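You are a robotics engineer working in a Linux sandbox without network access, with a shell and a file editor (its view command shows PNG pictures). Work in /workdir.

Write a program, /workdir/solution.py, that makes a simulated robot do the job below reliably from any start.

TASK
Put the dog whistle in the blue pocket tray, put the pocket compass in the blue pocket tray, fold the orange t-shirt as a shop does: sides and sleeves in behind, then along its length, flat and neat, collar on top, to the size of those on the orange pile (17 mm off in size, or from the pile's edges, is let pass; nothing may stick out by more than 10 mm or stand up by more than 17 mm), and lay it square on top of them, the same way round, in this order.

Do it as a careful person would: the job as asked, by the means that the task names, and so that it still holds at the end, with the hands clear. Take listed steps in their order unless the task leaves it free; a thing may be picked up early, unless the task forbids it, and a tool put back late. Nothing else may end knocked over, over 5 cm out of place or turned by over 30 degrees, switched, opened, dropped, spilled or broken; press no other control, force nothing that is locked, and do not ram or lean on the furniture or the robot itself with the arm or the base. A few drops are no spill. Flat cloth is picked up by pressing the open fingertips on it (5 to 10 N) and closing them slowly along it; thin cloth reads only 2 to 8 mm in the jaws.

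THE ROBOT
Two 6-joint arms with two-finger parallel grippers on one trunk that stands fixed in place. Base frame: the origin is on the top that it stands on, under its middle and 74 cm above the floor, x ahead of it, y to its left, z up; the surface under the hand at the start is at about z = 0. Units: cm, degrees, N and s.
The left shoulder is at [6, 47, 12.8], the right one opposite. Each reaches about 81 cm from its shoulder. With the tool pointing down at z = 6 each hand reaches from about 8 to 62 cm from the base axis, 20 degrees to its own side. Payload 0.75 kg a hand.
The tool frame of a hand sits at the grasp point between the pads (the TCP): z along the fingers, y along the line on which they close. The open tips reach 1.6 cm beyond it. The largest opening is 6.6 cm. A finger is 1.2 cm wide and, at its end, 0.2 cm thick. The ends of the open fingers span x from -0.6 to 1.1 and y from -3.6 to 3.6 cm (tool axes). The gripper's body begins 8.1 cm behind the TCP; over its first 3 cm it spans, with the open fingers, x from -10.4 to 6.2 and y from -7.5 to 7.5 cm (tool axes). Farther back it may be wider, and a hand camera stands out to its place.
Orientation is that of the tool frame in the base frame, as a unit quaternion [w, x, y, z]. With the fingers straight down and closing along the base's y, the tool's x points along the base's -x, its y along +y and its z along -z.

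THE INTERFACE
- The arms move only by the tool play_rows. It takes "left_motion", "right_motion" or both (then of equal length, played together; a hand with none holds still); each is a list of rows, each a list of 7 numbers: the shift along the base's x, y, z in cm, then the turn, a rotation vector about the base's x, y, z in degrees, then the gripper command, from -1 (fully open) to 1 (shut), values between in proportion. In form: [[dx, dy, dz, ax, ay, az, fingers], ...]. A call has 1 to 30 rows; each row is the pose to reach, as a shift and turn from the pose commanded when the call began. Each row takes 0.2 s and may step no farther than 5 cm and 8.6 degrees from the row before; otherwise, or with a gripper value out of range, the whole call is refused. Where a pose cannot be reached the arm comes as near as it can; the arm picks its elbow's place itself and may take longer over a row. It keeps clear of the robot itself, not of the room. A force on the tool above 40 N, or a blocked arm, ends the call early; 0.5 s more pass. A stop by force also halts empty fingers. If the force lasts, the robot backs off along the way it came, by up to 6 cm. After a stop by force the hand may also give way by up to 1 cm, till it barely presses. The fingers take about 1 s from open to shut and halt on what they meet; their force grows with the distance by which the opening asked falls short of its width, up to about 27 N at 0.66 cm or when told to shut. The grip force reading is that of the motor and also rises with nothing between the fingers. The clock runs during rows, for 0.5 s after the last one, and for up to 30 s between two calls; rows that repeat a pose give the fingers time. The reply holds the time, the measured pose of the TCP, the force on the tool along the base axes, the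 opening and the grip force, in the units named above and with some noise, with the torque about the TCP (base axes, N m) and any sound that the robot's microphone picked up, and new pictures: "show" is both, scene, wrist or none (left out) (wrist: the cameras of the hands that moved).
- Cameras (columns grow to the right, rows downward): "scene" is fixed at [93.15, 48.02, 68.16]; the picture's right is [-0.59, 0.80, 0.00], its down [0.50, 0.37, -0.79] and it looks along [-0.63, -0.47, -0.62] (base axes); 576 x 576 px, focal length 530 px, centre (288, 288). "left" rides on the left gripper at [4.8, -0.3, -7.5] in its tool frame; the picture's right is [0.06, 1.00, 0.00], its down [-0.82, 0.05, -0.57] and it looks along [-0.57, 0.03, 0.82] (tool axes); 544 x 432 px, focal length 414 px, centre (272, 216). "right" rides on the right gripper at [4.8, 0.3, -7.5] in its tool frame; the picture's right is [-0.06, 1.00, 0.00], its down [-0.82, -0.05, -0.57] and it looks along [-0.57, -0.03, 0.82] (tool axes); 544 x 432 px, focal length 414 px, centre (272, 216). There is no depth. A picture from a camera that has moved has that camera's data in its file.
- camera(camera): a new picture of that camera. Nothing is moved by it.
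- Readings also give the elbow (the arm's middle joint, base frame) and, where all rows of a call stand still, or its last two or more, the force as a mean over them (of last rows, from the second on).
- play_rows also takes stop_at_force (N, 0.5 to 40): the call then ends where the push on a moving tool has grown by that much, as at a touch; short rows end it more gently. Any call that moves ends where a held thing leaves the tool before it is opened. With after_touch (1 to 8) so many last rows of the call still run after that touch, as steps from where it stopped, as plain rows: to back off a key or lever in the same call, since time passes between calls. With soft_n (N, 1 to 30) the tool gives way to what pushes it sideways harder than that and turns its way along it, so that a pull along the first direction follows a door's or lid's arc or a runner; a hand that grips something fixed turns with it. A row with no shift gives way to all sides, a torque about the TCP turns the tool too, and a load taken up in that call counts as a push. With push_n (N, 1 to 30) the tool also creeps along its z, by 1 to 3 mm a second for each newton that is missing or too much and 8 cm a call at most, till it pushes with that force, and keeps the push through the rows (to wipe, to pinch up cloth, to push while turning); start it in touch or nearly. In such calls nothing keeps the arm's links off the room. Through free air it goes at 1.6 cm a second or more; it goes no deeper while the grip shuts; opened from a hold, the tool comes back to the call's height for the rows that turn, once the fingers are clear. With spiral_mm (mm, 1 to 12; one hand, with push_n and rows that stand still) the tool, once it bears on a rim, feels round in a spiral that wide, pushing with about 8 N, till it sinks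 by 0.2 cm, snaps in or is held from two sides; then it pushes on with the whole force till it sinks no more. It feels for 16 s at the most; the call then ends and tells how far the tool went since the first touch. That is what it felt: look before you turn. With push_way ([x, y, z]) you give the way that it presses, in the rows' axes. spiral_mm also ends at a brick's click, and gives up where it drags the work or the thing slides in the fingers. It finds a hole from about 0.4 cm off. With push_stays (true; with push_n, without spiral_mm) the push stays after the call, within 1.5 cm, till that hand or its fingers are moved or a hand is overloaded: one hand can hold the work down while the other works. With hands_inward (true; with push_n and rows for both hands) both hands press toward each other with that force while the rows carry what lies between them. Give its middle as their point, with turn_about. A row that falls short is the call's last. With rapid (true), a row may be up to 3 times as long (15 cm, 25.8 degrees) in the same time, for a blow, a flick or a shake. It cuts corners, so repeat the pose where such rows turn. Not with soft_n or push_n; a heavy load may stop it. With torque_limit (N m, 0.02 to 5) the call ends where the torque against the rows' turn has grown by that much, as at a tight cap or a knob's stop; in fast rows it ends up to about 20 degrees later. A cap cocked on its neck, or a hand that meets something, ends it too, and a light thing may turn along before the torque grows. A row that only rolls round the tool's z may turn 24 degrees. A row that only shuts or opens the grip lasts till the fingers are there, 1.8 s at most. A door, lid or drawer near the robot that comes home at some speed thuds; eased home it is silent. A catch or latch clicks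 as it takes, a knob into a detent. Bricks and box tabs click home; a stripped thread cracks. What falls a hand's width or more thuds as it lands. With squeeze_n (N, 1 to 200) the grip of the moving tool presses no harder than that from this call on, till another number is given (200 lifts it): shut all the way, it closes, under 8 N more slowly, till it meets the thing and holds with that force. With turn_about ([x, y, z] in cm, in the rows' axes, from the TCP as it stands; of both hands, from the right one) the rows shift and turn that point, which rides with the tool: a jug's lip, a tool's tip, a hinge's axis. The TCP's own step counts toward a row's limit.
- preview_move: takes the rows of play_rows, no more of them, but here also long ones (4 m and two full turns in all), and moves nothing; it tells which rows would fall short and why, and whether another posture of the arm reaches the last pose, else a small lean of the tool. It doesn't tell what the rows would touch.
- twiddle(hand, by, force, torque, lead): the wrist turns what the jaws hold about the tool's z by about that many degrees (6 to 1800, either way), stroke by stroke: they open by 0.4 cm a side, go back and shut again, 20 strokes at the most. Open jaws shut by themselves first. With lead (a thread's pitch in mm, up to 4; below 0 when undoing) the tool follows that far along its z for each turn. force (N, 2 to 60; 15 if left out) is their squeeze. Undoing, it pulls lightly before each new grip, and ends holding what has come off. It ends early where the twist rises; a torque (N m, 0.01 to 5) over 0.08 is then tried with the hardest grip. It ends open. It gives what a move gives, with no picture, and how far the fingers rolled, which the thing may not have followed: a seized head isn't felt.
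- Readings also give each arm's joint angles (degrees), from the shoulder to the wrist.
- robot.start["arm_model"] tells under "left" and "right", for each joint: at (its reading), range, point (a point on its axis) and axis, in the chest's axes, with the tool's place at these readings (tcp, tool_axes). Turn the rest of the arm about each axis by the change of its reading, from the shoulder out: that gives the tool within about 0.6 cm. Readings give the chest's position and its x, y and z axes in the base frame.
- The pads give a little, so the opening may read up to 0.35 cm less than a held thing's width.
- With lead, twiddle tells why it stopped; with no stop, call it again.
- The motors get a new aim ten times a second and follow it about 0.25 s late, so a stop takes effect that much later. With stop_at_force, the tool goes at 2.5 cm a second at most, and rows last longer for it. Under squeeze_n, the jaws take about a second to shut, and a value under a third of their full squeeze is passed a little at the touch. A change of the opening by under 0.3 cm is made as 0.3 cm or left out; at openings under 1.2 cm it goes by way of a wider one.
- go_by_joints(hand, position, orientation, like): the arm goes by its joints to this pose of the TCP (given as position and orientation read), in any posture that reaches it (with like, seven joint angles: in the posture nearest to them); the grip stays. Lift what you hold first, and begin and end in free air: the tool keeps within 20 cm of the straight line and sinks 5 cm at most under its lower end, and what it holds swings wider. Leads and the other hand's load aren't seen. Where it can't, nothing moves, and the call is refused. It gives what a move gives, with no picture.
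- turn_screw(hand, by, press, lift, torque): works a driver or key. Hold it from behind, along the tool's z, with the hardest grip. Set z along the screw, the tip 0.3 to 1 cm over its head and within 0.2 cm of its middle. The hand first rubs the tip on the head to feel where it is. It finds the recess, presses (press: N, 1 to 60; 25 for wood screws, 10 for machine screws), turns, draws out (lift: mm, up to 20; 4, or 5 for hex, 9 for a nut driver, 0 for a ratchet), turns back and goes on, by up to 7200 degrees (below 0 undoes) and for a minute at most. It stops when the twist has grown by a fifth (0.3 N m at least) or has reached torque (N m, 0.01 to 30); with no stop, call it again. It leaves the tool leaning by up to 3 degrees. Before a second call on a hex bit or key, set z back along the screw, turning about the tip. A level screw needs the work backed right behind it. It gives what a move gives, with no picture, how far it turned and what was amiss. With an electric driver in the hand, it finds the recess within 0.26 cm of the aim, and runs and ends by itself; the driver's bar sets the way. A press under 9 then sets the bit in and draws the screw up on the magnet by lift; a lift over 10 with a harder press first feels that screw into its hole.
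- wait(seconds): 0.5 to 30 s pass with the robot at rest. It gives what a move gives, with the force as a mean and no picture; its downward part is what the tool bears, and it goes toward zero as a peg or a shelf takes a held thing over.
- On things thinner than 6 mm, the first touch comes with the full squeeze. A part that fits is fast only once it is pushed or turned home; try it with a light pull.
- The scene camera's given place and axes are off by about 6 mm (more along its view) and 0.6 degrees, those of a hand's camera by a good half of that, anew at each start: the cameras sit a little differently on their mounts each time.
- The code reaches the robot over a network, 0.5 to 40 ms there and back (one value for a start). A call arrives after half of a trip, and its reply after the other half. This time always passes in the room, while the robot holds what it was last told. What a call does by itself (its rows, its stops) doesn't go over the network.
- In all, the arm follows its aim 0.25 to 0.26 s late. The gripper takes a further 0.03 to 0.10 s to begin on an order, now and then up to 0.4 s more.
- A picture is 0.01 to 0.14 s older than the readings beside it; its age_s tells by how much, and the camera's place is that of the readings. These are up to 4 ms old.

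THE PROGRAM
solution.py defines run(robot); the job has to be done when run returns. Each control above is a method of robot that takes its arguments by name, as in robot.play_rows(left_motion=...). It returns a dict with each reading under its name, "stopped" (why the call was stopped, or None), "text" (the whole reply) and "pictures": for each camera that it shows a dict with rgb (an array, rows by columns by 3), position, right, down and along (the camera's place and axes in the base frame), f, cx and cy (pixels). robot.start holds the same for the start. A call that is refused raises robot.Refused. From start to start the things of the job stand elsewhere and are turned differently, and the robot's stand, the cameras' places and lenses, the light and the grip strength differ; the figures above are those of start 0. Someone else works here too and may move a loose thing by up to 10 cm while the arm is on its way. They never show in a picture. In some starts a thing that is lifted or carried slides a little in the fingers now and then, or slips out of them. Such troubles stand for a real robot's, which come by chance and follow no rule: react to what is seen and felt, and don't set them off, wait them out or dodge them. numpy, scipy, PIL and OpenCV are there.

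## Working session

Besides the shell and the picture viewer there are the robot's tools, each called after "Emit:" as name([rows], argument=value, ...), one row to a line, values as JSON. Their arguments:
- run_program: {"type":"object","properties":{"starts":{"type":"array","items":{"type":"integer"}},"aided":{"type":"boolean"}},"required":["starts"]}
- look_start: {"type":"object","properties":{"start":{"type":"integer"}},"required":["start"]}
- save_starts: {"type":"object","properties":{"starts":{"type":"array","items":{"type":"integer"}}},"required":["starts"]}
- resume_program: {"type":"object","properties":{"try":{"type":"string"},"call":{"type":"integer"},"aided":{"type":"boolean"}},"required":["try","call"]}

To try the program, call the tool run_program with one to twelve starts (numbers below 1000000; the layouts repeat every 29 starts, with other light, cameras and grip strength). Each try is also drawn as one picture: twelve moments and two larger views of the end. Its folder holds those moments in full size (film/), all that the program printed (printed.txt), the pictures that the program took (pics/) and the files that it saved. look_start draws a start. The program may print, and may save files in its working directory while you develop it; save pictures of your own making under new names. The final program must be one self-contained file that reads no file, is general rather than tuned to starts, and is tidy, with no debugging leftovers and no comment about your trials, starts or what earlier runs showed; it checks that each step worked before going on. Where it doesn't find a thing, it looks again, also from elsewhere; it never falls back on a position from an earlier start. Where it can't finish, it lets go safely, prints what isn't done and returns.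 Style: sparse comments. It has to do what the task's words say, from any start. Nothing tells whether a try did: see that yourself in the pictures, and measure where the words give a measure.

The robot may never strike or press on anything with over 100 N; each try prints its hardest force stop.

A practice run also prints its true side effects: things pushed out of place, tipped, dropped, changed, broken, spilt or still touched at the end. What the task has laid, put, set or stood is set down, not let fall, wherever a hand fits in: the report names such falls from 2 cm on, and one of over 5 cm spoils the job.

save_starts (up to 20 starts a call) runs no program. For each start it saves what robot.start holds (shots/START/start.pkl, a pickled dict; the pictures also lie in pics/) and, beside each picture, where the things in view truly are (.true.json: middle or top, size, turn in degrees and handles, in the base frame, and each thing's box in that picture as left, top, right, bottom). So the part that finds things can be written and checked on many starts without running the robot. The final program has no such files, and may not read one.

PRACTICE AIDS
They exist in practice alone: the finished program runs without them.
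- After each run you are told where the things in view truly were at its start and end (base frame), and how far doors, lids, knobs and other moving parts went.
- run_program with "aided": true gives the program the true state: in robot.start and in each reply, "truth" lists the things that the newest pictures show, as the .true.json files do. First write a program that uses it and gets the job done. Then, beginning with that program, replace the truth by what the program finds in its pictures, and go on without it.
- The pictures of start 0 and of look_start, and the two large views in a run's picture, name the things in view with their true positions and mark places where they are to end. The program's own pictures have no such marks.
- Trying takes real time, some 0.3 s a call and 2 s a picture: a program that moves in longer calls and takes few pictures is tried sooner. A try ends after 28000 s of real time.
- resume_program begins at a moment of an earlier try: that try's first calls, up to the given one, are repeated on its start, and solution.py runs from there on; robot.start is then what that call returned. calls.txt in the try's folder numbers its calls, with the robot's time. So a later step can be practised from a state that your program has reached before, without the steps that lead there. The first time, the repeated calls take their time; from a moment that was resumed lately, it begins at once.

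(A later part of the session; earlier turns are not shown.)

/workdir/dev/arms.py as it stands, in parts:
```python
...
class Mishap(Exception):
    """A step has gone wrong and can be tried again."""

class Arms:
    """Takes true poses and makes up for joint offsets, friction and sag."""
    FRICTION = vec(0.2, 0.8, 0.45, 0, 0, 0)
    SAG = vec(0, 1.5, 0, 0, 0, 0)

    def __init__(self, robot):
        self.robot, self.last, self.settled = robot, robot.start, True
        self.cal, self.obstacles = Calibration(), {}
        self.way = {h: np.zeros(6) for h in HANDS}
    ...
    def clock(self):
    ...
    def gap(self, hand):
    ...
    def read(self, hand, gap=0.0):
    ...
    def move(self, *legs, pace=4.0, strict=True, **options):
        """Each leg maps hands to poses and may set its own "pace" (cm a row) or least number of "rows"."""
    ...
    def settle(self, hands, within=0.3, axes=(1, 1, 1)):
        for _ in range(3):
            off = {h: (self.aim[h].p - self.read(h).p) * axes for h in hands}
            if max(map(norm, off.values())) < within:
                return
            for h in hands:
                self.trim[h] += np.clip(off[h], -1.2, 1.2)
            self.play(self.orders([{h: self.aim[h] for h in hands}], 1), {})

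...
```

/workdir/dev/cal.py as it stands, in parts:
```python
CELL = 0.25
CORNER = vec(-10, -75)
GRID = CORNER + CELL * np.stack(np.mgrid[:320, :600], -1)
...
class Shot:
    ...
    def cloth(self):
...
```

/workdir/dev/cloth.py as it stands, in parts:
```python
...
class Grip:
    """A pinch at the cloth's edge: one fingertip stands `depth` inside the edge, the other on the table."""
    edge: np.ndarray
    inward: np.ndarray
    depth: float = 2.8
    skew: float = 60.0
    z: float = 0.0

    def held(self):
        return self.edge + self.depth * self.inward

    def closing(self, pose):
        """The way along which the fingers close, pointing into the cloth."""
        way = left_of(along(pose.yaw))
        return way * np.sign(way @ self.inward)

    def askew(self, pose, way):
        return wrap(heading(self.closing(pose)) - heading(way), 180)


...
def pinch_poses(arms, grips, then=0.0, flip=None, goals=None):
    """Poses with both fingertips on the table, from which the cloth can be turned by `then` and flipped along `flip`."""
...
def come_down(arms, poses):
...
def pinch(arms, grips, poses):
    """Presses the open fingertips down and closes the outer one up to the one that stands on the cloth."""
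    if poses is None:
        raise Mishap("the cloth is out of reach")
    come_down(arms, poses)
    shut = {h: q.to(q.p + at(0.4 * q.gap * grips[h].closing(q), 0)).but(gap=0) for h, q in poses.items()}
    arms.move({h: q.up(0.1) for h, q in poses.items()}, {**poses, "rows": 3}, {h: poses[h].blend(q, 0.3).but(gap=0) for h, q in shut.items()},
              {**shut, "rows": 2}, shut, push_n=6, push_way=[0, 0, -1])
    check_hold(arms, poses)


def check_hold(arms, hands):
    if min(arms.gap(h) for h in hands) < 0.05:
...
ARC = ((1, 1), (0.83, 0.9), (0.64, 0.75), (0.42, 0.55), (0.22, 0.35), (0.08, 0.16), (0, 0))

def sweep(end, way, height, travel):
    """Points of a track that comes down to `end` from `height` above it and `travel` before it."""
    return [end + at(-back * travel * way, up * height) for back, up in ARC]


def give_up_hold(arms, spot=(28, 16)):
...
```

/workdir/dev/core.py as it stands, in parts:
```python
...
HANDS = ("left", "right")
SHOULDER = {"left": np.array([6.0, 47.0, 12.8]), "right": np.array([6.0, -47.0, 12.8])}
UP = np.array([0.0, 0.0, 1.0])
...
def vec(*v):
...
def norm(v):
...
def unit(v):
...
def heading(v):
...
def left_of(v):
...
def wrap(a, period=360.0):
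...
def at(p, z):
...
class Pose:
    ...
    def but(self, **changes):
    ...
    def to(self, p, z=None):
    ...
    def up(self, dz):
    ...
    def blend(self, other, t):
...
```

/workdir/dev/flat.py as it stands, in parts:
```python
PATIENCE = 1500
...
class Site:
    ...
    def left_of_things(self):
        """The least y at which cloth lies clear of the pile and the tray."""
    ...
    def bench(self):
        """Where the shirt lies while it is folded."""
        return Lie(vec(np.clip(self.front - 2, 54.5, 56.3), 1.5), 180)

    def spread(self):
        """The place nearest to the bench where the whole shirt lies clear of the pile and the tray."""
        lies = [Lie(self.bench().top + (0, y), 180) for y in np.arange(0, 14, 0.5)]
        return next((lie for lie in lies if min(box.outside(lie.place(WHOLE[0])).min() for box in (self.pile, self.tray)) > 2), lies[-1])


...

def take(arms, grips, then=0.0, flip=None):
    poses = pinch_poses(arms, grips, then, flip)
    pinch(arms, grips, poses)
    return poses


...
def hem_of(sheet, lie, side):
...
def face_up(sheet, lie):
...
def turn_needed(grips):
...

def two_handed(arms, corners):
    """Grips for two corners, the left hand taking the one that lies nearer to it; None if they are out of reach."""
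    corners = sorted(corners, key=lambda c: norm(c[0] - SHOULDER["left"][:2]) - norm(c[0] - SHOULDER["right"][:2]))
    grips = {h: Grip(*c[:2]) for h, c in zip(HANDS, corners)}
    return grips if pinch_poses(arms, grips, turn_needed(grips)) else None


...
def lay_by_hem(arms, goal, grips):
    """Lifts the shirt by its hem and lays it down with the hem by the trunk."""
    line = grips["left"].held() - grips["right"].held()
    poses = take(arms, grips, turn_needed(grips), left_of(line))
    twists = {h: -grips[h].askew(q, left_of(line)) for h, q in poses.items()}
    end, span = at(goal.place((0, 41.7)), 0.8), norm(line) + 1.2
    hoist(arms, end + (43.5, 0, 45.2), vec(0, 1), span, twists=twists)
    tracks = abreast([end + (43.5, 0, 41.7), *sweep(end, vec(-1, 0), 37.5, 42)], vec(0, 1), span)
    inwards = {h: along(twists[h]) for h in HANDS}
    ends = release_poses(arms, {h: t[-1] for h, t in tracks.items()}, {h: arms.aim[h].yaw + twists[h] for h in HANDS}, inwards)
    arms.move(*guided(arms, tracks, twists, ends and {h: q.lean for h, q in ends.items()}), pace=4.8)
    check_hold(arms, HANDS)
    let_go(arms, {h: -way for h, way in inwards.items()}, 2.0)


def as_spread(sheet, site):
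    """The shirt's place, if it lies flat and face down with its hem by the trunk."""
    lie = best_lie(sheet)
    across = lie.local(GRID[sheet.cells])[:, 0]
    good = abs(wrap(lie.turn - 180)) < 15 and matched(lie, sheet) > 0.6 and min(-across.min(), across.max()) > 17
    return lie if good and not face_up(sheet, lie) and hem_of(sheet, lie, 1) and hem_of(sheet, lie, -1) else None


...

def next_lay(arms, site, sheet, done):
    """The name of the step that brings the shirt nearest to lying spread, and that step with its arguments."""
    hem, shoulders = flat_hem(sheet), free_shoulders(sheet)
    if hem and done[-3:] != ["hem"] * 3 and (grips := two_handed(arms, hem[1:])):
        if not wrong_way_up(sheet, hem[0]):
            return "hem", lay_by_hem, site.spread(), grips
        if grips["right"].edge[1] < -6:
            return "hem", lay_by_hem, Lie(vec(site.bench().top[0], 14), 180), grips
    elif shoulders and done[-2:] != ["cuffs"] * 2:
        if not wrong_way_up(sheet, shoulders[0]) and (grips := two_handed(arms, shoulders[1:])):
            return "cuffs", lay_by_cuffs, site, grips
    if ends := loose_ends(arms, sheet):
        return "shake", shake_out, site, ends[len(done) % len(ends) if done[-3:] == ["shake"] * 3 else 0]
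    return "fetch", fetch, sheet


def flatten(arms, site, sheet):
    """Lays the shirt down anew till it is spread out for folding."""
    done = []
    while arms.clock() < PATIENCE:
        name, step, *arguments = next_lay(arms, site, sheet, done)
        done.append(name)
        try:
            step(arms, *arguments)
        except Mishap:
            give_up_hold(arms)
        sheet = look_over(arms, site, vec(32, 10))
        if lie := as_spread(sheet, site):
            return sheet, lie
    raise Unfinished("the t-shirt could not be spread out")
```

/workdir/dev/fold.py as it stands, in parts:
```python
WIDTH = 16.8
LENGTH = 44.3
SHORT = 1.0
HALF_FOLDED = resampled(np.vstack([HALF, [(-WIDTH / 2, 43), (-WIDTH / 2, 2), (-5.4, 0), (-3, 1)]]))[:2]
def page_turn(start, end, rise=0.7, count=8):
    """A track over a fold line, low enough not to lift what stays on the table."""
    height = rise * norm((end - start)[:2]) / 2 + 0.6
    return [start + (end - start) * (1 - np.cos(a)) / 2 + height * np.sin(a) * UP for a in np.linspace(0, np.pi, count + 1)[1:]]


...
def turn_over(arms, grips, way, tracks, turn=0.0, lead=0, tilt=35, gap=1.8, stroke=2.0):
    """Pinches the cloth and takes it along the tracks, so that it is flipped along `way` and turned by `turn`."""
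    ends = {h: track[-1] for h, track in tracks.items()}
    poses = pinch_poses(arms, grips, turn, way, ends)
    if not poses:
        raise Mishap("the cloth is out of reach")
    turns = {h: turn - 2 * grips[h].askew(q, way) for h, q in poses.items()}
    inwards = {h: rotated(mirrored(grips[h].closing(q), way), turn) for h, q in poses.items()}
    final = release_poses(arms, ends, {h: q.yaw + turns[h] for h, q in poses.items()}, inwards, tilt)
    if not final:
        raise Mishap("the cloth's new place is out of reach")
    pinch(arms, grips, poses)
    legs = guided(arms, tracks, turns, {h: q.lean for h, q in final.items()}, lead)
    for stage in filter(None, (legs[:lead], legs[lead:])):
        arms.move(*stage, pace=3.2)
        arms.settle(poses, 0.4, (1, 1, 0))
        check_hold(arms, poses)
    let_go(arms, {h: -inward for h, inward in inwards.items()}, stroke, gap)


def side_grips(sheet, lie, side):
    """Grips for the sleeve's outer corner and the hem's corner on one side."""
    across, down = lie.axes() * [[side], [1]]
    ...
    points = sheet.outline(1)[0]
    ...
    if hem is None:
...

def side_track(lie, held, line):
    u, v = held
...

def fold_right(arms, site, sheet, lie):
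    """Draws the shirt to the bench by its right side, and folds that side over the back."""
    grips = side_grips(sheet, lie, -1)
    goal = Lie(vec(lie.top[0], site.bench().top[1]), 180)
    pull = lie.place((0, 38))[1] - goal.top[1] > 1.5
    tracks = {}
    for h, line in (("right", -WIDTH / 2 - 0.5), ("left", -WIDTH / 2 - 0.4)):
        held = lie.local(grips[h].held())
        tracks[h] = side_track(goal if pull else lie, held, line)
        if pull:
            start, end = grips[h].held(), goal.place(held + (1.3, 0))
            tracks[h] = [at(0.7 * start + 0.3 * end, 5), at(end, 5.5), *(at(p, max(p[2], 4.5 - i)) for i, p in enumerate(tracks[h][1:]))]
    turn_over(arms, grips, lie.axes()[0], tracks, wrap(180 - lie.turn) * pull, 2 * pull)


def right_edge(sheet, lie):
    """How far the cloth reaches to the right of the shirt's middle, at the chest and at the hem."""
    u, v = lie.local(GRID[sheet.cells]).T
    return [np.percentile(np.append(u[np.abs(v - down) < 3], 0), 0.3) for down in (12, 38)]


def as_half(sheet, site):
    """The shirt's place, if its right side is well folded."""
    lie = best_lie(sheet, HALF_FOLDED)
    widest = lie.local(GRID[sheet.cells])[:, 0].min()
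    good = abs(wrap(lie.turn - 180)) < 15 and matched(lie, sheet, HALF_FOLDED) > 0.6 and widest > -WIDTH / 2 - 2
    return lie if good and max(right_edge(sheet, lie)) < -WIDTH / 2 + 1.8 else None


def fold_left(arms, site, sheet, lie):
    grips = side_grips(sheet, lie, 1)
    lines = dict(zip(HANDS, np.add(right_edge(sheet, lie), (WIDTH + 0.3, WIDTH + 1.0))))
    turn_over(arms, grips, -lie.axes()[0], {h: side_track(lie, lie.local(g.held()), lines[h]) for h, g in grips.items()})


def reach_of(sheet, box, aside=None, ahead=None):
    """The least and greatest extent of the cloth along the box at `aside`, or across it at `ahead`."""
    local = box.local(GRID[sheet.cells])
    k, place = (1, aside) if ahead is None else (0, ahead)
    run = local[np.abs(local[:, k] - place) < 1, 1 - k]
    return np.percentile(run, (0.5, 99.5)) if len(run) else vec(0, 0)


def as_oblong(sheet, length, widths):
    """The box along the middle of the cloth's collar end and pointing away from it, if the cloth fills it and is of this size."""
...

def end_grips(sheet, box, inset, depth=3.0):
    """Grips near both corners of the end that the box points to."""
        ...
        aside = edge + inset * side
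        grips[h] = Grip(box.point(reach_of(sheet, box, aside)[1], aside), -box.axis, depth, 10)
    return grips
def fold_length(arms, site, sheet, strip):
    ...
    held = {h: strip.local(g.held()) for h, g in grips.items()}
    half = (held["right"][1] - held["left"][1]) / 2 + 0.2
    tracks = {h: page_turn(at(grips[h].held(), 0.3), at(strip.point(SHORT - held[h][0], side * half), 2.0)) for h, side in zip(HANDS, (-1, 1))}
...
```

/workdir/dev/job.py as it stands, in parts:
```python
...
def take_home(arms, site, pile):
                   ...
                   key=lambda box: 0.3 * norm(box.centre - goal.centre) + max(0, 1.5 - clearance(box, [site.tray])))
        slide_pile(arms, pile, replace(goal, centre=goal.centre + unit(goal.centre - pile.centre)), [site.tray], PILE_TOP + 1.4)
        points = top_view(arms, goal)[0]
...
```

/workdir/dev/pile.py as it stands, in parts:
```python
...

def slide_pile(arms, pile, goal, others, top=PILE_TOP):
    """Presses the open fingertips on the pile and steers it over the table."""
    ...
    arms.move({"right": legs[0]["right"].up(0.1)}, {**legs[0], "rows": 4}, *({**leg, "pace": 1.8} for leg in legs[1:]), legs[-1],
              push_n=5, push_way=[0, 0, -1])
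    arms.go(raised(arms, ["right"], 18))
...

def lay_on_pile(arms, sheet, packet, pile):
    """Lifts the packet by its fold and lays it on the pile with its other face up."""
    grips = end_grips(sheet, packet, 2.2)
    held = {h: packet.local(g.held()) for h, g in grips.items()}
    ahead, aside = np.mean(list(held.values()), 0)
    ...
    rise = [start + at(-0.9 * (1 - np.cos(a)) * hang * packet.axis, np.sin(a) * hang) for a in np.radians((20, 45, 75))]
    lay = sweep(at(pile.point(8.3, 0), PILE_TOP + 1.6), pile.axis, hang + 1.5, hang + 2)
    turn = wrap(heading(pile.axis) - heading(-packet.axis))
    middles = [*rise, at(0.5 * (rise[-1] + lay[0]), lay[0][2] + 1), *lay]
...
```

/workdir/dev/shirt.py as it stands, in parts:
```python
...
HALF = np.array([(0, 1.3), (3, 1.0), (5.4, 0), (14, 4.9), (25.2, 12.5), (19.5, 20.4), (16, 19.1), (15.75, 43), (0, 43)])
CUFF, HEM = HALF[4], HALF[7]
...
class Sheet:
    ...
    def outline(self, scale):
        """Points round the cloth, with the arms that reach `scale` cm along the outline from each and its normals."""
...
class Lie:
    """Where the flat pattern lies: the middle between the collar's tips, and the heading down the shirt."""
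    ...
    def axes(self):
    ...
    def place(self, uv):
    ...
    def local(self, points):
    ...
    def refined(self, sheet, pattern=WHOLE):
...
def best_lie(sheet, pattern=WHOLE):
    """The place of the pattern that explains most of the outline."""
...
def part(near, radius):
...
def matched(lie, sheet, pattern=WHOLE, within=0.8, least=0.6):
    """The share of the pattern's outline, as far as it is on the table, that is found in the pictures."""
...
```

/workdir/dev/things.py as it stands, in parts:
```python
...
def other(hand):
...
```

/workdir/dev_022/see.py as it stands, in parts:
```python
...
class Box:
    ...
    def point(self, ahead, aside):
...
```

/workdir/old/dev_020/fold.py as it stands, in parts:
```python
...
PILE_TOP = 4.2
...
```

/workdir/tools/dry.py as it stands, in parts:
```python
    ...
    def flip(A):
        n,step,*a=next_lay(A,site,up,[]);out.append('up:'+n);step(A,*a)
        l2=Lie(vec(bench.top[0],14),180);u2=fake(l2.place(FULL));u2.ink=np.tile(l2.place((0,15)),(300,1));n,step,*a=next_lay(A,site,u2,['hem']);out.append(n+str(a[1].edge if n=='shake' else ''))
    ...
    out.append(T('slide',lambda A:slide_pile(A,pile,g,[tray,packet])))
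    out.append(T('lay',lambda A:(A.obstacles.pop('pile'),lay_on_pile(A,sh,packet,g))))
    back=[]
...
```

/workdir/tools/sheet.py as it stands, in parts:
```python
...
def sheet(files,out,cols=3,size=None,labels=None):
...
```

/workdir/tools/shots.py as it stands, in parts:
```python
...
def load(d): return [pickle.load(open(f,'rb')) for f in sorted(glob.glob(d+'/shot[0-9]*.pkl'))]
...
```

```bash
cd /workdir; cp -r dev dev_024; python - <<'E'
import re
def sub(path, old, new):
    s=open(path).read(); assert s.count(old)==1,(path,old,s.count(old)); open(path,'w').write(s.replace(old,new))

# ---- cloth
sub('dev/cloth.py','''    skew: float = 60.0
    z: float = 0.0
''','''    skew: float = 60.0
    z: float = 0.0
    press: float = 6.0
    thickness: float = 0.05
''')
sub('dev/cloth.py','''    if poses is None:
        raise Mishap("the cloth is out of reach")
    come_down(arms, poses)
    shut = {h: q.to(q.p + at(0.4 * q.gap * grips[h].closing(q), 0)).but(gap=0) for h, q in poses.items()}
    arms.move({h: q.up(0.1) for h, q in poses.items()}, {**poses, "rows": 3}, {h: poses[h].blend(q, 0.3).but(gap=0) for h, q in shut.items()},
              {**shut, "rows": 2}, shut, push_n=6, push_way=[0, 0, -1])
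    check_hold(arms, poses)
''','''    if poses is None:
        raise OutOfReach("the cloth is out of reach")
    come_down(arms, poses)
    press = max(grip.press for grip in grips.values())
    shut = {h: q.to(q.p + at(0.4 * q.gap * grips[h].closing(q), 0)).but(gap=0) for h, q in poses.items()}
    arms.move({h: q.up(0.1) for h, q in poses.items()}, {**poses, "rows": int(press) - 3},
              {h: poses[h].blend(q, 0.3).but(gap=0) for h, q in shut.items()}, {**shut, "rows": 2}, shut, push_n=press, push_way=[0, 0, -1])
    if any(arms.gap(h) < grip.thickness for h, grip in grips.items()):
        raise Mishap("a hand has too little cloth in it")
''')
sub('dev/arms.py','''class Arms:''','''class OutOfReach(Mishap):
    """A step was not begun, as the arms can't do it that way."""


class Arms:''')

# ---- flat
sub('dev/flat.py','''        return Lie(vec(np.clip(self.front - 2, 54.5, 56.3), 1.5), 180)
''','''        return Lie(vec(np.clip(self.front + 4.5, 55, 56.3), np.clip(self.left_of_things() + 10.1, -1, 2)), 180)
''')
sub('dev/flat.py','''        lies = [Lie(self.bench().top + (0, y), 180) for y in np.arange(0, 14, 0.5)]''',
'''        lies = [Lie(vec(self.bench().top[0], y), 180) for y in np.arange(3, 15.5, 0.5)]''')
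sub('dev/flat.py','''def two_handed(arms, corners):
    """Grips for two corners, the left hand taking the one that lies nearer to it; None if they are out of reach."""
    corners = sorted(corners, key=lambda c: norm(c[0] - SHOULDER["left"][:2]) - norm(c[0] - SHOULDER["right"][:2]))
    grips = {h: Grip(*c[:2]) for h, c in zip(HANDS, corners)}
    return grips if pinch_poses(arms, grips, turn_needed(grips)) else None
''','''def two_handed(arms, corners):
    """Grips for two corners, the left hand taking the one that lies nearer to it; None if they are out of reach."""
    corners = sorted(corners, key=lambda c: norm(c[0] - SHOULDER["left"][:2]) - norm(c[0] - SHOULDER["right"][:2]))
    grips = {h: Grip(*c[:2]) for h, c in zip(HANDS, corners)}
    return grips if pinch_poses(arms, grips, turn_needed(grips)) else None
''')
sub('dev/flat.py','''def take(arms, grips, then=0.0, flip=None):
    poses = pinch_poses(arms, grips, then, flip)
''','''def take(arms, grips, then=0.0, flip=None):
    poses = pinch_poses(arms, grips, then, flip) or pinch_poses(arms, grips, then)
''')
sub('dev/flat.py','''    twists = {h: -grips[h].askew(q, left_of(line)) for h, q in poses.items()}
''','''    twists = {h: np.clip(-grips[h].askew(q, left_of(line)), -62, 62) for h, q in poses.items()}
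''')
sub('dev/flat.py','''def next_lay(arms, site, sheet, done):
    """The name of the step that brings the shirt nearest to lying spread, and that step with its arguments."""''',
'''def next_lay(arms, site, sheet, done, shaken):
    """The name of the step that brings the shirt nearest to lying spread, and that step with its arguments."""''')
sub('dev/flat.py','''        return "shake", shake_out, site, ends[len(done) % len(ends) if done[-3:] == ["shake"] * 3 else 0]
''','''        repeats = shaken[-3:] if done[-2:] == ["shake"] * 2 else []
        end = min(ends, key=lambda grip: sum(norm(grip.edge - p) < 4 for p in repeats))
        shaken.append(end.edge)
        return "shake", shake_out, site, end
''')
sub('dev/flat.py','''    done = []
    while arms.clock() < PATIENCE:
        name, step, *arguments = next_lay(arms, site, sheet, done)''','''    done, shaken = [], []
    while arms.clock() < PATIENCE:
        name, step, *arguments = next_lay(arms, site, sheet, done, shaken)''')
sub('dev/flat.py','''    return lie if good and not face_up(sheet, lie) and hem_of(sheet, lie, 1) and hem_of(sheet, lie, -1) else None
''','''    hems = [hem_of(sheet, lie, side) for side in (1, -1)]
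    return centred(sheet, lie, (hems[0][0] + hems[1][0]) / 2) if good and not face_up(sheet, lie) and all(hems) else None
''')
sub('dev/flat.py','''def as_spread(sheet, site):''','''def centred(sheet, lie, hem):
    """The lie whose middle runs from the middle of the collar, where that shows clearly, to a point of the hem."""
    collar = part(vec(0, 0), 9)
    best = max((Lie(lie.place((u, 0)), lie.turn).refined(sheet, collar) for u in (-2, 0, 2)), key=lambda fit: matched(fit, sheet, collar, 0.5))
    top = lie.place((lie.local(best.top)[0], 0)) if matched(best, sheet, collar, 0.5) >= 0.6 else lie.top
    return Lie(top, heading(hem - top))


def as_spread(sheet, site):''')

# ---- fold
sub('dev/fold.py','SHORT = 1.0','SHORT = 0.5')
sub('dev/fold.py','''    """A track over a fold line, low enough not to lift what stays on the table."""
    height = rise * norm((end - start)[:2]) / 2 + 0.6
    return [start + (end - start) * (1 - np.cos(a)) / 2 + height * np.sin(a) * UP for a in np.linspace(0, np.pi, count + 1)[1:]]
''','''    """A track over a fold line that rises at once, but not so high as to lift what stays on the table."""
    a = np.linspace(0, np.pi, count + 1)[1:]
    heights = rise * norm((end - start)[:2]) / 2 * np.sin(a) + 2.4 * np.sin(a) ** 0.5 * (1 - 0.7 * a / np.pi)
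    return [start + 2 * UP, *(start + np.outer((1 - np.cos(a)) / 2, end - start) + np.outer(heights, UP))]
''')
sub('dev/fold.py','''        raise Mishap("the cloth is out of reach")''','''        raise OutOfReach("the cloth is out of reach")''')
sub('dev/fold.py','''        raise Mishap("the cloth's new place is out of reach")''','''        raise OutOfReach("the cloth's new place is out of reach")''')
s=open('dev/fold.py').read()
a=s.index('def side_grips'); b=s.index('def side_track')
s=s[:a]+'''def sleeve_grip(sheet, lie, side):
    """A grip where the outline crosses a line that runs along the sleeve, a little inside its upper edge."""
    way = unit(CUFF - HALF[3])
    line = lie.place((HALF[3] + 2.5 * left_of(way) + np.outer(np.arange(0, 17, CELL), way)) * (side, 1))
    on_cloth = np.flatnonzero(ndimage.map_coordinates(sheet.cells, ((line - CORNER) / CELL).T, order=0))
    if not len(on_cloth) or on_cloth[-1] * CELL < 3:
        points = sheet.outline(1)[0]
        across, down = side * lie.local(points)[:, 0], lie.local(points)[:, 1]
        return Grip(points[(across - 0.5 * np.abs(down - CUFF[1])).argmax()], -side * lie.axes()[0])
    return Grip(line[on_cloth[-1]], unit(line[0] - line[-1]))


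def side_grips(sheet, lie, side):
    """Pairs of grips for the sleeve and the hem on one side: at the hem's corner, then farther up."""
    across, down = lie.axes() * [[side], [1]]
    hem = hem_of(sheet, lie, side)
    if hem is None:
        raise Mishap("the side does not lie flat")
    own = HANDS[int(across[1] < 0)]
    lower = [Grip(hem[0], -unit(across + down)), *(Grip(hem[0] - up * down, -across, 2.3) for up in (3.5, 5.5))]
    return [{own: sleeve_grip(sheet, lie, side), other(own): grip} for grip in lower]


def first_in_reach(step, choices):
    for choice in choices:
        try:
            return step(choice)
        except OutOfReach:
            continue
    raise Mishap("the cloth is out of reach")


'''+s[b:]
a=s.index('def fold_right'); b=s.index('def right_edge')
s=s[:a]+'''def fold_right(arms, site, sheet, lie):
    """Draws the shirt to the bench by its right side, and folds that side over the back."""
    goal = site.bench()
    pull = lie.place((0, 38))[1] - goal.top[1] > 1.5

    def track(grip, line):
        held = lie.local(grip.held())
        if not pull:
            return side_track(lie, held, line)
        start, end = grip.held(), goal.place(held + (1.3, 0))
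        over = [at(p, max(p[2], 4.5 - i)) for i, p in enumerate(side_track(goal, held, line)[2:])]
        return [at(start, 2.5), at(0.7 * start + 0.3 * end, 5), at(end, 5.5), *over]

    def fold(grips):
        tracks = {h: track(grip, -WIDTH / 2 - 0.5) for h, grip in grips.items()}
        turn_over(arms, grips, lie.axes()[0], tracks, wrap(180 - lie.turn) * pull, 3 * pull, stroke=1.2)

    first_in_reach(fold, side_grips(sheet, lie, -1))


'''+s[b:]
a=s.index('def as_half'); b=s.index('def reach_of')
s=s[:a]+'''def as_half(sheet, site):
    """The shirt's place, if its right side is well folded."""
    lie = best_lie(sheet, HALF_FOLDED)
    hem = hem_of(sheet, lie, 1)
    if not hem or abs(wrap(lie.turn - 180)) > 15 or matched(lie, sheet, HALF_FOLDED) < 0.6:
        return None
    lie = centred(sheet, lie, lie.place((0, HEM[1])))
    widest = lie.local(GRID[sheet.cells])[:, 0].min()
    return lie if widest > -WIDTH / 2 - 2.5 and max(right_edge(sheet, lie)) < -WIDTH / 2 + 1.8 else None


def fold_left(arms, site, sheet, lie):
    """Folds the left side over the back, as far from the right edge as the shirt is to be wide."""
    lines = dict(zip(HANDS, np.maximum(np.add(right_edge(sheet, lie), WIDTH + 0.3), (7.6, 0))))

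    def fold(grips):
        tracks = {h: side_track(lie, lie.local(grip.held()), lines[h]) for h, grip in grips.items()}
        turn_over(arms, grips, -lie.axes()[0], tracks, stroke=1.2)

    first_in_reach(fold, side_grips(sheet, lie, 1))


'''+s[b:]
open('dev/fold.py','w').write(s)
sub('dev/fold.py','''def end_grips(sheet, box, inset, depth=3.0):''','''def end_grips(sheet, box, inset, depth=3.0, **how):''')
sub('dev/fold.py','''-box.axis, depth, 10)''','''-box.axis, depth, 10, **how)''')
sub('dev/fold.py','''held["left"][1]) / 2 + 0.2''','''held["left"][1]) / 2''')

# ---- pile
sub('dev/pile.py','''def slide_pile(arms, pile, goal, others, top=PILE_TOP):''','''def slide_pile(arms, pile, goal, others, top=PILE_TOP, press=11):''')
sub('dev/pile.py','''push_n=5, push_way''','''push_n=press, push_way''')
sub('dev/job.py','''[site.tray], PILE_TOP + 1.4)''','''[site.tray], PILE_TOP + 1.4, 6)''')
sub('dev/pile.py','''def lay_on_pile(arms, sheet, packet, pile):
    """Lifts the packet by its fold and lays it on the pile with its other face up."""
    grips = end_grips(sheet, packet, 2.2)
''','''def lay_on_pile(arms, sheet, packet, pile, thickness):
    """Lifts the packet by its fold and draws it onto the pile with its other face up."""
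    grips = end_grips(sheet, packet, 2.2, 3.6, press=8, thickness=thickness)
''')
sub('dev/pile.py','''    lay = sweep(at(pile.point(8.3, 0), PILE_TOP + 1.6), pile.axis, hang + 1.5, hang + 2)
''','''    lay = sweep(at(pile.point(7.8, 0), PILE_TOP + 1.6), pile.axis, hang + 1.5, hang + 2, TAUT)
''')
sub('dev/cloth.py','''

def sweep(end, way, height, travel):
    """Points of a track that comes down to `end` from `height` above it and `travel` before it."""
    return [end + at(-back * travel * way, up * height) for back, up in ARC]''','''TAUT = ((1, 1), (1, 0.78), (0.8, 0.62), (0.55, 0.42), (0.3, 0.25), (0.1, 0.1), (0, 0))


def sweep(end, way, height, travel, shape=ARC):
    """Points of a track that comes down to `end` from `height` above it and `travel` before it."""
    return [end + at(-back * travel * way, up * height) for back, up in shape]''')
sub('dev/job.py','''    for _ in range(3):
        try:
            lay_on_pile(arms, sheet, packet, site.pile)''','''    for thickness in (0.42, 0.42, 0.05, 0.05):
        try:
            lay_on_pile(arms, sheet, packet, site.pile, thickness)''')
E
sed -i 's/next_lay(A,site,up,\[\])/next_lay(A,site,up,[],[])/; s/next_lay(A,site,u2,\[.hem.\])/next_lay(A,site,u2,["hem"],[])/; s/lay_on_pile(A,sh,packet,g)/lay_on_pile(A,sh,packet,g,0.05)/; s/13:47/13:48/' tools/dry.py
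cat tools/build.sh; cat tools/mock2.py; cat tools/lib.py | head -60; sed -n '/^ARC/,/^def sweep/p' dev/cloth.py
```

```text
#!/bin/bash
cd /workdir; cat $(for f in "$@"; do echo dev/$f.py; done) > solution.py; python3 -c "import ast;ast.parse(open('solution.py').read())"; date
"""Dry run of the cloth steps on made-up outlines: exec'd with G = solution globals."""
import sys, os, runpy, numpy as np, cv2
sys.path.insert(0,'/workdir/tools')
from mock import Mock
k=int(sys.argv[1]) if len(sys.argv)>1 else 0
os.makedirs(f'/tmp/m/start{k}',exist_ok=True); os.chdir(f'/tmp/m/start{k}')
G={'__name__':'sol'}; exec(open('/workdir/solution.py').read(),G); globals().update({a:b for a,b in G.items() if a!='__name__'})
G['Calibration'].fit=lambda *a:None
G['state']=lambda *a:None
def fake(poly,ink=20):
    s=Sheet.__new__(Sheet); m=np.zeros(GRID.shape[:2],np.uint8)
    cv2.fillPoly(m,[np.int32(np.round((poly-CORNER)/CELL))[:,::-1]],1)
    s.cells=m>0; s.points,s.normals,_=resampled(poly); s.ink=np.tile(poly.mean(0),(ink*16,1)); s.gaps=np.array([[-99,0.]]); s.front=61; s.area=m.sum()*CELL**2
    return s
FULL=np.vstack([HALF,HALF[-2:0:-1]*(-1,1)])
def fresh(): return Arms(Spy(Mock(k,G)))
"""exec this to get all pieces plus helpers for saved shots"""
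import sys,glob,pickle,re,os,time
sys.path.insert(0,'/workdir/tools')
for _n in 'core cal arms see things shirt cloth flat fold pile'.split():
    if os.path.exists(f'/workdir/dev/{_n}.py'): exec(open(f'/workdir/dev/{_n}.py').read())
from shots import load,dirs
from sheet import sheet as contact
np.set_printoptions(precision=1,suppress=True,linewidth=170)
log=print
def shot_of(s,errors=None):
    t=Shot(s['cam'],{**s['state'],'pictures':{s['cam']:s['pic']}});C=Calibration();C.errors=s['errors'] if errors is None else errors
    t.cam=C.camera(t);t.tag=s['tag'];t.truth=s['truth'];return t
def true_pile(s):
    T=[t for t in s['truth'] if t['name'].startswith('folded')]
    return Box(vec(*T[0]['centre'][:2]),along(T[0]['yaw']-90),vec(22.9,18.9)) if T else Box(vec(0,-90),vec(1,0),vec(1,1))
class Plan:
    def __init__(s,shot,x=(0,64),y=(-16,48),px=6,z=.4):
        s.x,s.y,s.px=x,y,px
        G=np.stack(np.meshgrid(np.arange(x[1],x[0],-1/px),np.arange(y[1],y[0],-1/px),indexing='ij'),-1)
        u=np.clip(shot.cam.pixel(G,z),-9,9999).astype(np.float32);s.im=cv2.remap(shot.rgb,u[...,0],u[...,1],cv2.INTER_CUBIC)
    def uv(s,p): return int(round((s.y[1]-p[1])*s.px)),int(round((s.x[1]-p[0])*s.px))
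    def dots(s,P,c=(0,0,255),r=0):
        for p in P: cv2.circle(s.im,s.uv(p),r,c,-1)
    def line(s,P,c=(0,0,255)): cv2.polylines(s.im,[np.array([s.uv(p) for p in P])],True,c)
    def text(s,t,p,c=(0,0,255)): cv2.putText(s.im,t,tuple(np.add(s.uv(p),(-7,4))),0,.4,c)
    def marks(s,truth):
        for t in truth or []:
            if t['name']=='orange t-shirt' and 'own_corners' in t:
                for n,p in zip(('H0','H1','S2','S3','N'),t['own_corners']+[t['neck']]): s.text(n,p)
ARC = ((1, 1), (0.83, 0.9), (0.64, 0.75), (0.42, 0.55), (0.22, 0.35), (0.08, 0.16), (0, 0))
TAUT = ((1, 1), (1, 0.78), (0.8, 0.62), (0.55, 0.42), (0.3, 0.25), (0.1, 0.1), (0, 0))


def sweep(end, way, height, travel, shape=ARC):
```

```bash
cd /workdir; grep -n -E "^\*|STOP" runs/024_start2/log.txt | head -30; sed -n '/stow1/,/stow2/p' runs/024_start2/log.txt | cut -c1-170 | head -70
```

```text
20:* t=0.0 first_look -> (   )
23:* t=27.8 find_pile (   ) -> Box([ 29.5 -32.3] -15 [22.9 18.9])
26:* t=61.5 see_tray [ 52.3 -31.7] -> ( Box([ 52.3 -31.5] 72 [15.1 10.1]))
32:* t=74.7 pick_up right FAILED the hand is empty
40:* t=87.6 see_tray [ 52.3 -31.5] -> ( Box([ 52.3 -31.5] 72 [15.2 10.1]))
41:* t=91.6 in_tray whistle Box([ 52.3 -31.5] 72 [15.2 10.1]) -> 
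49:* t=98.3 pick_up right -> None
56:* t=106.1 set_down right Box([ 29.5 -32.3] -15 [22.9 18.9]) -> None
75:* t=116.5 see_tray [ 52.3 -31.5] -> ( Box([ 55.4 -43.4] 86 [15.2 10.1]))
76:* t=146.3 in_tray whistle Box([ 55.4 -43.4] 86 [15.2 10.1]) -> 
92:* t=165.9 pick_up right -> None
99:* t=174.7 set_down right Box([ 29.5 -32.3] -15 [22.9 18.9]) -> None
102:* t=182.9 see_tray [ 55.4 -43.4] -> ( Box([ 55.4 -43.4] 86 [15.2 10.1]))
103:* t=187.0 in_tray whistle Box([ 55.4 -43.4] 86 [15.2 10.1]) -> 
104:* t=71.2 stow whistle -1 [39.6 -8.5] Box([ 52.3 -31.5] 72 [15.1 10.1]) Box([ 29.5 -32.3] -15 [22.9 18.9]) -> Box([ 55.4 -43.4] 86 [15.2 10.1])
110:* t=191.0 pick_up right -> None
115:* t=199.1 set_down right Box([ 29.5 -32.3] -15 [22.9 18.9]) -> None
118:* t=206.8 see_tray [ 55.4 -43.4] -> ( Box([ 55.3 -43.4] 86 [15.1 10.1]))
119:* t=210.8 in_tray compass Box([ 55.3 -43.4] 86 [15.1 10.1]) -> 
120:* t=187.0 stow compass 1 [44.6  7.7] Box([ 55.4 -43.4] 86 [15.2 10.1]) Box([ 29.5 -32.3] -15 [22.9 18.9]) -> Box([ 55.3 -43.4] 86 [15.1 10.1])
125:* t=210.8 look_over [37. 38.] 46 -> Sheet(area 349 ink 0)
126:*    lie Lie([25.7 29.5] 355) match 0.31 hem 0.00 Box([39. 37.] 51 [27.3 19.6])
141:* t=220.2 shake_out Grip([47.8 33.1]) -> None
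146:* t=280.8 look_over [32. 10.] -> Sheet(area 849 ink 0)
147:*    lie Lie([36.9 23.4] 226) match 0.39 hem 0.19 Box([32.2  9.3] 90 [50.5 29.1])
149:* t=288.7 as_spread Sheet(area 849 ink 0) -> None
155:* t=288.7 lay_by_cuffs {Grip([18.9 34.4]) Grip([46.3 -2.8])} -> None
160:* t=311.2 look_over [32. 10.] -> Sheet(area 1067 ink 0)
161:*    lie Lie([5.8 9. ] 362) match 0.58 hem 1.00 Box([33.1  9.9] 92 [49.  32.5])
163:* t=319.5 as_spread Sheet(area 1067 ink 0) -> None
   shot 13 right stow1 t=74.7
 t=80.1 r=512 move r p=[40.3 -8.5  4.5] e=[ 0.2 -0.  -0. ] tr=[ 0.3  0.  -0. ] F=[1. 1. 4.] w=4.55
 t=81.0 r=515 move r p=[40.3 -8.5  1.8] e=[ 0.2 -0.  -0.1] tr=[ 0.3  0.  -0. ] F=[2. 1. 4.] w=4.55
 t=82.8 r=518 move r p=[40.4 -8.3  4.7] e=[ 0.2  0.2 -1.1] tr=[ 0.2 -0.   0.4] F=[-0.  0. -6.] w=0.0
* t=74.7 pick_up right FAILED the hand is empty
 t=83.7 r=519 move l p=[22.8 42.  32.2] e=[-0.5 -0.1 -0.1] tr=[ 0.3 -0.1  0.1] F=[ 2. -1.  1.] w=6.61
 t=84.5 r=520 move l p=[22.9 42.1 32.2] e=[-0.4 -0.1 -0.1] tr=[ 0.4 -0.1  0.1] F=[-1. -1. -4.] w=6.61
 t=85.9 r=523 move r p=[40.3 -8.3  5.2] e=[ 0.1  0.2 -0.6] tr=[ 0.2 -0.1  0.7] F=[ 1.  1. -7.] w=1.19
 t=86.8 r=526 move r p=[40.3 -8.4 15.7] e=[ 0.2  0.1 -0.3] tr=[ 0.1 -0.1  0.8] F=[-0.  2. -5.] w=1.19
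 t=87.6 r=527 move l p=[23.6 42.  32.2] e=[-0.4  0.   0.2] tr=[ 0.6 -0.1  0. ] F=[-4. -0. -2.] w=6.61
 t=90.6 r=534 move r p=[ 52.4 -31.6  33.6] e=[ 0.1 -0.1  0.5] tr=[ 0.1 -0.1  0.6] F=[-0.  0. -7.] w=6.58
   shot 14 right stow1 t=91.6
* t=87.6 see_tray [ 52.3 -31.5] -> ( Box([ 52.3 -31.5] 72 [15.2 10.1]))
* t=91.6 in_tray whistle Box([ 52.3 -31.5] 72 [15.2 10.1]) -> 
 t=94.2 r=545 move r p=[40.  -8.9 19. ] e=[-0.2 -0.3  0.9] tr=[0.1 0.  0.2] F=[1. 1. 5.] w=6.58
   shot 15 right stow1 t=95.2
 t=97.3 r=553 move r p=[40.3 -8.7 29.5] e=[ 0.2 -0.1  0.4] tr=[0.  0.1 0.1] F=[-11.  -9.  -8.] w=6.58
   shot 16 right stow1 t=98.3
 t=103.6 r=570 move r p=[48.2 -9.6  4.4] e=[ 0.1 -0.1 -0.1] tr=[0.  0.1 0.1] F=[3. 2. 4.] w=4.44
 t=104.6 r=573 move r p=[48.1 -9.6  1.8] e=[ 0.1 -0.1 -0.1] tr=[0.  0.1 0.1] F=[1. 2. 4.] w=4.44
 t=106.1 r=577 move r p=[48.  -9.7  4.3] e=[-0.1 -0.2 -1.5] tr=[0.1 0.2 0.6] F=[ 1.  0. -7.] w=1.77
* t=98.3 pick_up right -> None
 t=107.9 r=581 move r p=[ 49.9 -19.    5.3] e=[-0.2  0.2 -0.5] tr=[0.2 0.1 0.8] F=[17. 11. -2.] w=1.83
 t=108.7 r=583 settle r p=[ 49.9 -19.2   5.7] e=[-0.3 -0.  -0.1] tr=[0.2 0.1 1.3] F=[ 3.  2. -5.] w=1.83
 t=110.0 r=587 move r p=[ 52.1 -34.6   6.3] e=[-0.1  0.2  0.5] tr=[0.2 0.  1.1] F=[17.  4. -1.] w=1.83
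 t=111.2 r=593 move r p=[ 52.7 -34.8   4.5] e=[ 0.4 -0.   2.1] tr=[0.2 0.  1.1] F=[ 2. -1. 15.] w=1.77
 t=113.8 r=602 settle r p=[ 52.7 -34.8   4.4] e=[ 0.5 -0.   2. ] tr=[-1.1  0.1 -2.5] F=[ 8.  2. 15.] w=1.77
 t=116.5 r=609 move r p=[ 52.6 -34.8  12.3] e=[ 0.3 -0.   0.9] tr=[-1.3  0.1 -2.9] F=[ 2.  0. -6.] w=2.96
* t=106.1 set_down right Box([ 29.5 -32.3] -15 [22.9 18.9]) -> None
 t=120.1 r=619 move r p=[ 52.4 -31.1  34.2] e=[0.2 0.3 1.1] tr=[-1.3 -0.1 -3.3] F=[ 4.  1. -3.] w=6.61
   shot 17 right stow1 t=121.1
 t=123.0 r=628 move r p=[ 48.2 -37.7  43.1] e=[-0.1  0.2  0.7] tr=[-1.3 -0.1 -3.6] F=[ 0. -0. -5.] w=6.61
   shot 18 right stow1 t=124.0
 t=126.4 r=642 move r p=[ 36.1 -15.8  43.1] e=[-0.1 -0.3  0.7] tr=[-1.3 -0.  -3.9] F=[ -6. -10. -14.] w=6.61
   shot 19 right stow1 t=127.5
 t=129.4 r=651 move r p=[ 35.9 -34.1  43.4] e=[-0.  -0.1  0.3] tr=[-1.3  0.  -4. ] F=[ 8.  6. 10.] w=6.61
   shot 20 right stow1 t=130.4
 t=132.4 r=660 move r p=[ 43.5 -27.5  42.5] e=[-0.3 -0.3  0.1] tr=[-1.1  0.1 -4. ] F=[ -9.  -4. -11.] w=6.61
   shot 21 right stow1 t=133.4
 t=135.5 r=669 move r p=[29.8 -3.9 40.6] e=[ 0.2 -0.2  0.2] tr=[-1.2  0.2 -4.1] F=[ -7. -11. -11.] w=6.61
   shot 22 right stow1 t=136.5
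 t=138.4 r=679 move r p=[37.6 -0.1 40.4] e=[-0.   0.1 -0.1] tr=[-1.2  0.1 -4.1] F=[-10. -14. -11.] w=6.61
   shot 23 right stow1 t=139.4
 t=142.1 r=695 move r p=[ 45.4 -45.7  43.7] e=[-0.5  0.3  0.6] tr=[-1.   0.  -4.3] F=[-10.  -2. -13.] w=6.61
   shot 24 right stow1 t=143.1
 t=145.3 r=707 move r p=[ 55.4 -43.4  32.8] e=[ 0.2  0.  -0.3] tr=[-1.1  0.  -4.2] F=[-3. -1.  3.] w=6.61
   shot 25 right stow1 t=146.3
* t=116.5 see_tray [ 52.3 -31.5] -> ( Box([ 55.4 -43.4] 86 [15.2 10.1]))
* t=146.3 in_tray whistle Box([ 55.4 -43.4] 86 [15.2 10.1]) -> 
 t=149.1 r=722 move r p=[47.8 -9.5 18.4] e=[ 0.5 -0.2  0.3] tr=[-1.3  0.1 -4.3] F=[-10. -10.  -3.] w=6.61
   shot 26 right stow1 t=150.1
 t=151.8 r=732 move r p=[47.4 -9.1 29. ] e=[ 0.1  0.2 -0.1] tr=[-1.3  0.  -4.3] F=[-12. -13.  -9.] w=6.61
   shot 27 right stow1 t=152.8
 t=155.0 r=742 move r p=[ 36.3 -15.6  42.1] e=[ 0.  -0.1 -0.3] tr=[-1.3  0.1 -4.1] F=[ 9.  9. 11.] w=6.61
   shot 28 right stow1 t=156.0
 t=158.3 r=751 move r p=[ 35.6 -33.9  43. ] e=[-0.3  0.1 -0.1] tr=[-1.2  0.  -4.1] F=[ 8.  5. 10.] w=6.61
   shot 29 right stow1 t=159.3
 t=161.4 r=761 move r p=[ 43.6 -27.5  42.6] e=[-0.2 -0.3  0.2] tr=[-1.1  0.1 -4.2] F=[-11.  -5. -12.] w=6.61
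   shot 30 right stow1 t=162.4
 t=164.9 r=769 move r p=[ 53.5 -31.5  17.9] e=[-0.1  0.1 -0.2] tr=[-1.1  0.1 -4.1] F=[-2.  0.  4.] w=6.61
   shot 31 right stow1 t=165.9
 t=172.2 r=788 move r p=[ 54.9 -31.9   4.6] e=[ 0.2 -0.1  0.1] tr=[-1.1  0.1 -4.1] F=[ 2. -0.  5.] w=4.49
 t=173.2 r=790 move r p=[ 55.  -31.8   2. ] e=[ 0.3 -0.   0.1] tr=[-1.1  0.1 -4.1] F=[2. 1. 4.] w=4.49
 t=174.7 r=794 move r p=[ 55.  -31.7   5. ] e=[ 0.3  0.1 -0.8] tr=[-1.2  0.1 -3.8] F=[ 0.  1. -7.] w=1.97
* t=165.9 pick_up right -> None
 t=177.1 r=801 move r p=[ 55.4 -39.2   5.3] e=[-0.   0.  -0.5] tr=[-1.2  0.1 -3.6] F=[13.  2. -3.] w=1.97
 t=177.9 r=804 settle r p=[ 55.2 -39.3   5.7] e=[-0.2 -0.1 -0.1] tr=[-1.2  0.1 -3.1] F=[ 5.  2. -6.] w=1.97
 t=178.8 r=807 move r p=[ 56.  -46.5   6.2] e=[-0.1  0.2  0.4] tr=[-1.1 -0.  -3.2] F=[-4.  0. -5.] w=1.97
 t=179.9 r=811 move r p=[ 56.2 -46.5   3.4] e=[0.1 0.1 1. ] tr=[-1.1 -0.  -3.2] F=[1. 0. 4.] w=1.97
 t=180.7 r=813 settle r p=[ 56.1 -46.6   2.4] e=[-0.  0. -0.] tr=[-1.2 -0.1 -4.2] F=[3. 0. 3.] w=1.97
```

```bash
cd /workdir; cat > /tmp/mv.py <<'E'
import pickle,glob,sys,re,numpy as np
for d in sorted(glob.glob('/workdir/runs/02[024]_start*')):
    last={};out=[]
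    for f in sorted(glob.glob(d+'/shot0[0-3]*.pkl')):
        s=pickle.load(open(f,'rb'))
        for t in s['truth'] or []:
            n=t['name']
            if 'shirt' in n and not n.startswith('folded'): continue
            c=np.array(t.get('centre',t.get('top',[0,0,0]))[:2])
            if n in last and np.linalg.norm(c-last[n][0])>1.5 and ('tray' in n or np.linalg.norm(c-last.get('tray',(c+99,))[0])>9) and not n.startswith('folded'): out.append(f"{n[:14]} {np.linalg.norm(c-last[n][0]):.1f} t={last[n][1]:.0f}-{s['state']['clock']:.0f} {s['tag']}")
            last[n]=(c,s['state']['clock'])
            if 'tray' in n: last['tray']=last[n]
    if out: print(d[-12:],out)
E
OMP_NUM_THREADS=1 python /tmp/mv.py
```

```text
/020_start21 ['dog whistle 9.7 t=61-71 stow', 'dog whistle 6.7 t=82-92 stow']
s/020_start6 ['pocket compass 7.6 t=84-97 stow']
s/020_start9 ['dog whistle 8.8 t=60-72 stow']
/022_start20 ['blue pocket tr 1.5 t=90-114 stow2', 'pocket tray 1.5 t=90-114 stow2', 'walnut wing 6.0 t=148-148 shake1', 'walnut wing 6.0 t=148-218 shake2', 'walnut wing 6.0 t=218-218 shake2', 'walnut wing 6.0 t=218-262 shake3', 'walnut wing 6.0 t=262-262 shake3', 'walnut wing 6.0 t=262-368 shake4', 'walnut wing 6.0 t=368-368 shake4', 'walnut wing 6.0 t=368-428 shake5', 'walnut wing 6.0 t=428-428 shake5']
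/024_start19 ['pocket compass 7.6 t=101-119 stow2']
s/024_start2 ['dog whistle 7.9 t=75-92 stow1', 'blue pocket tr 12.4 t=98-121 stow1', 'pocket tray 12.4 t=98-121 stow1']
/024_start20 ['walnut wing 6.0 t=177-177 shake1', 'walnut wing 6.0 t=177-231 shake2', 'walnut wing 6.0 t=231-231 shake2', 'walnut wing 6.0 t=231-414 shake3', 'walnut wing 6.0 t=414-414 shake3']
s/024_start4 ['dog whistle 6.0 t=76-95 stow1']
```

```bash
cd /workdir; ls runs/024_start2 | grep -v -E "pkl$"; ls runs/024_start2/film; cat runs/024_start2/printed.txt | head; grep -n "" runs/024_start2/calls.txt | sed -n 70,100p | cut -c1-200; cat > /tmp/w.py <<'E'
import pickle
for n in (12,13,14,15,16,17,25,26,31):
    s=pickle.load(open(f'/workdir/runs/024_start2/shot{n:03d}.pkl','rb'))
    print(n,s['state']['clock'],[(t['name'][:12],t.get('centre'),t.get('yaw'),t.get('size')) for t in s['truth'] if 'whistle' in t['name'] or 'tray' in t['name']])
E
python /tmp/w.py
```

```text
calls.txt
film
film.png
log.txt
pics
printed.txt
solution.py
00_0s.png
01_60s.png
02_92s.png
03_130s.png
04_165s.png
05_255s.png
06_318s.png
07_447s.png
08_553s.png
09_771s.png
10_904s.png
11_1054s.png
Stopped: the t-shirt could not be spread out.
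Not done: folding the t-shirt and laying it square on the pile.
70:70 127.5 s wait
71:71 127.5 s camera
72:72 129.4 s play_rows
73:73 130.4 s wait
74:74 130.4 s camera
75:75 132.4 s play_rows
76:76 133.4 s wait
77:77 133.4 s camera
78:78 135.5 s play_rows
79:79 136.5 s wait
80:80 136.5 s camera
81:81 138.4 s play_rows
82:82 139.4 s wait
83:83 139.4 s camera
84:84 142.1 s play_rows
85:85 143.1 s wait
86:86 143.2 s camera
87:87 145.3 s play_rows
88:88 146.3 s wait
89:89 146.3 s camera
90:90 149.1 s play_rows
91:91 150.1 s wait
92:92 150.1 s camera
93:93 151.8 s play_rows
94:94 152.8 s wait
95:95 152.8 s camera
96:96 155.0 s play_rows
97:97 156.0 s wait
98:98 156.0 s camera
99:99 158.3 s play_rows
100:100 159.3 s wait
12 71.2 [('dog whistle', [39.6, -8.1, 0.9], 152.0, [5.2, 2.0, 1.8]), ('blue pocket ', None, 72.0, [14.4, 9.4]), ('pocket tray', [52.4, -31.8, 1.4], 72.0, [15.0, 10.0, 2.8])]
13 74.7 [('dog whistle', [39.6, -8.1, 0.9], 152.0, [5.2, 2.0, 1.8]), ('blue pocket ', None, 72.0, [14.4, 9.4]), ('pocket tray', [52.4, -31.8, 1.4], 72.0, [15.0, 10.0, 2.8])]
14 91.6 [('dog whistle', [47.4, -9.1, 0.9], 152.0, [5.2, 2.0, 1.8]), ('blue pocket ', None, 72.0, [14.4, 9.4]), ('pocket tray', [52.4, -31.8, 1.4], 72.0, [15.0, 10.0, 2.8])]
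15 95.2 [('dog whistle', [47.4, -9.1, 0.9], 152.0, [5.2, 2.0, 1.8]), ('blue pocket ', None, 72.0, [14.4, 9.4]), ('pocket tray', [52.4, -31.8, 1.4], 72.0, [15.0, 10.0, 2.8])]
16 98.3 [('dog whistle', [47.4, -9.1, 0.9], 152.0, [5.2, 2.0, 1.8]), ('blue pocket ', None, 72.0, [14.4, 9.4]), ('pocket tray', [52.4, -31.8, 1.4], 72.0, [15.0, 10.0, 2.8])]
17 121.1 [('dog whistle', [53.6, -31.3, 0.9], 155.0, [5.2, 2.0, 1.8]), ('blue pocket ', None, 85.0, [14.4, 9.4]), ('pocket tray', [55.4, -43.8, 1.4], 85.0, [15.0, 10.0, 2.8])]
25 146.3 [('dog whistle', [53.6, -31.3, 0.9], 155.0, [5.2, 2.0, 1.8]), ('blue pocket ', None, 85.0, [14.4, 9.4]), ('pocket tray', [55.4, -43.8, 1.4], 85.0, [15.0, 10.0, 2.8])]
26 150.1 [('dog whistle', [53.6, -31.3, 0.9], 155.0, [5.2, 2.0, 1.8]), ('blue pocket ', None, 85.0, [14.4, 9.4]), ('pocket tray', [55.4, -43.8, 1.4], 85.0, [15.0, 10.0, 2.8])]
31 165.9 [('dog whistle', [53.6, -31.3, 0.9], 155.0, [5.2, 2.0, 1.8]), ('blue pocket ', None, 85.0, [14.4, 9.4]), ('pocket tray', [55.4, -43.8, 1.4], 85.0, [15.0, 10.0, 2.8])]
```

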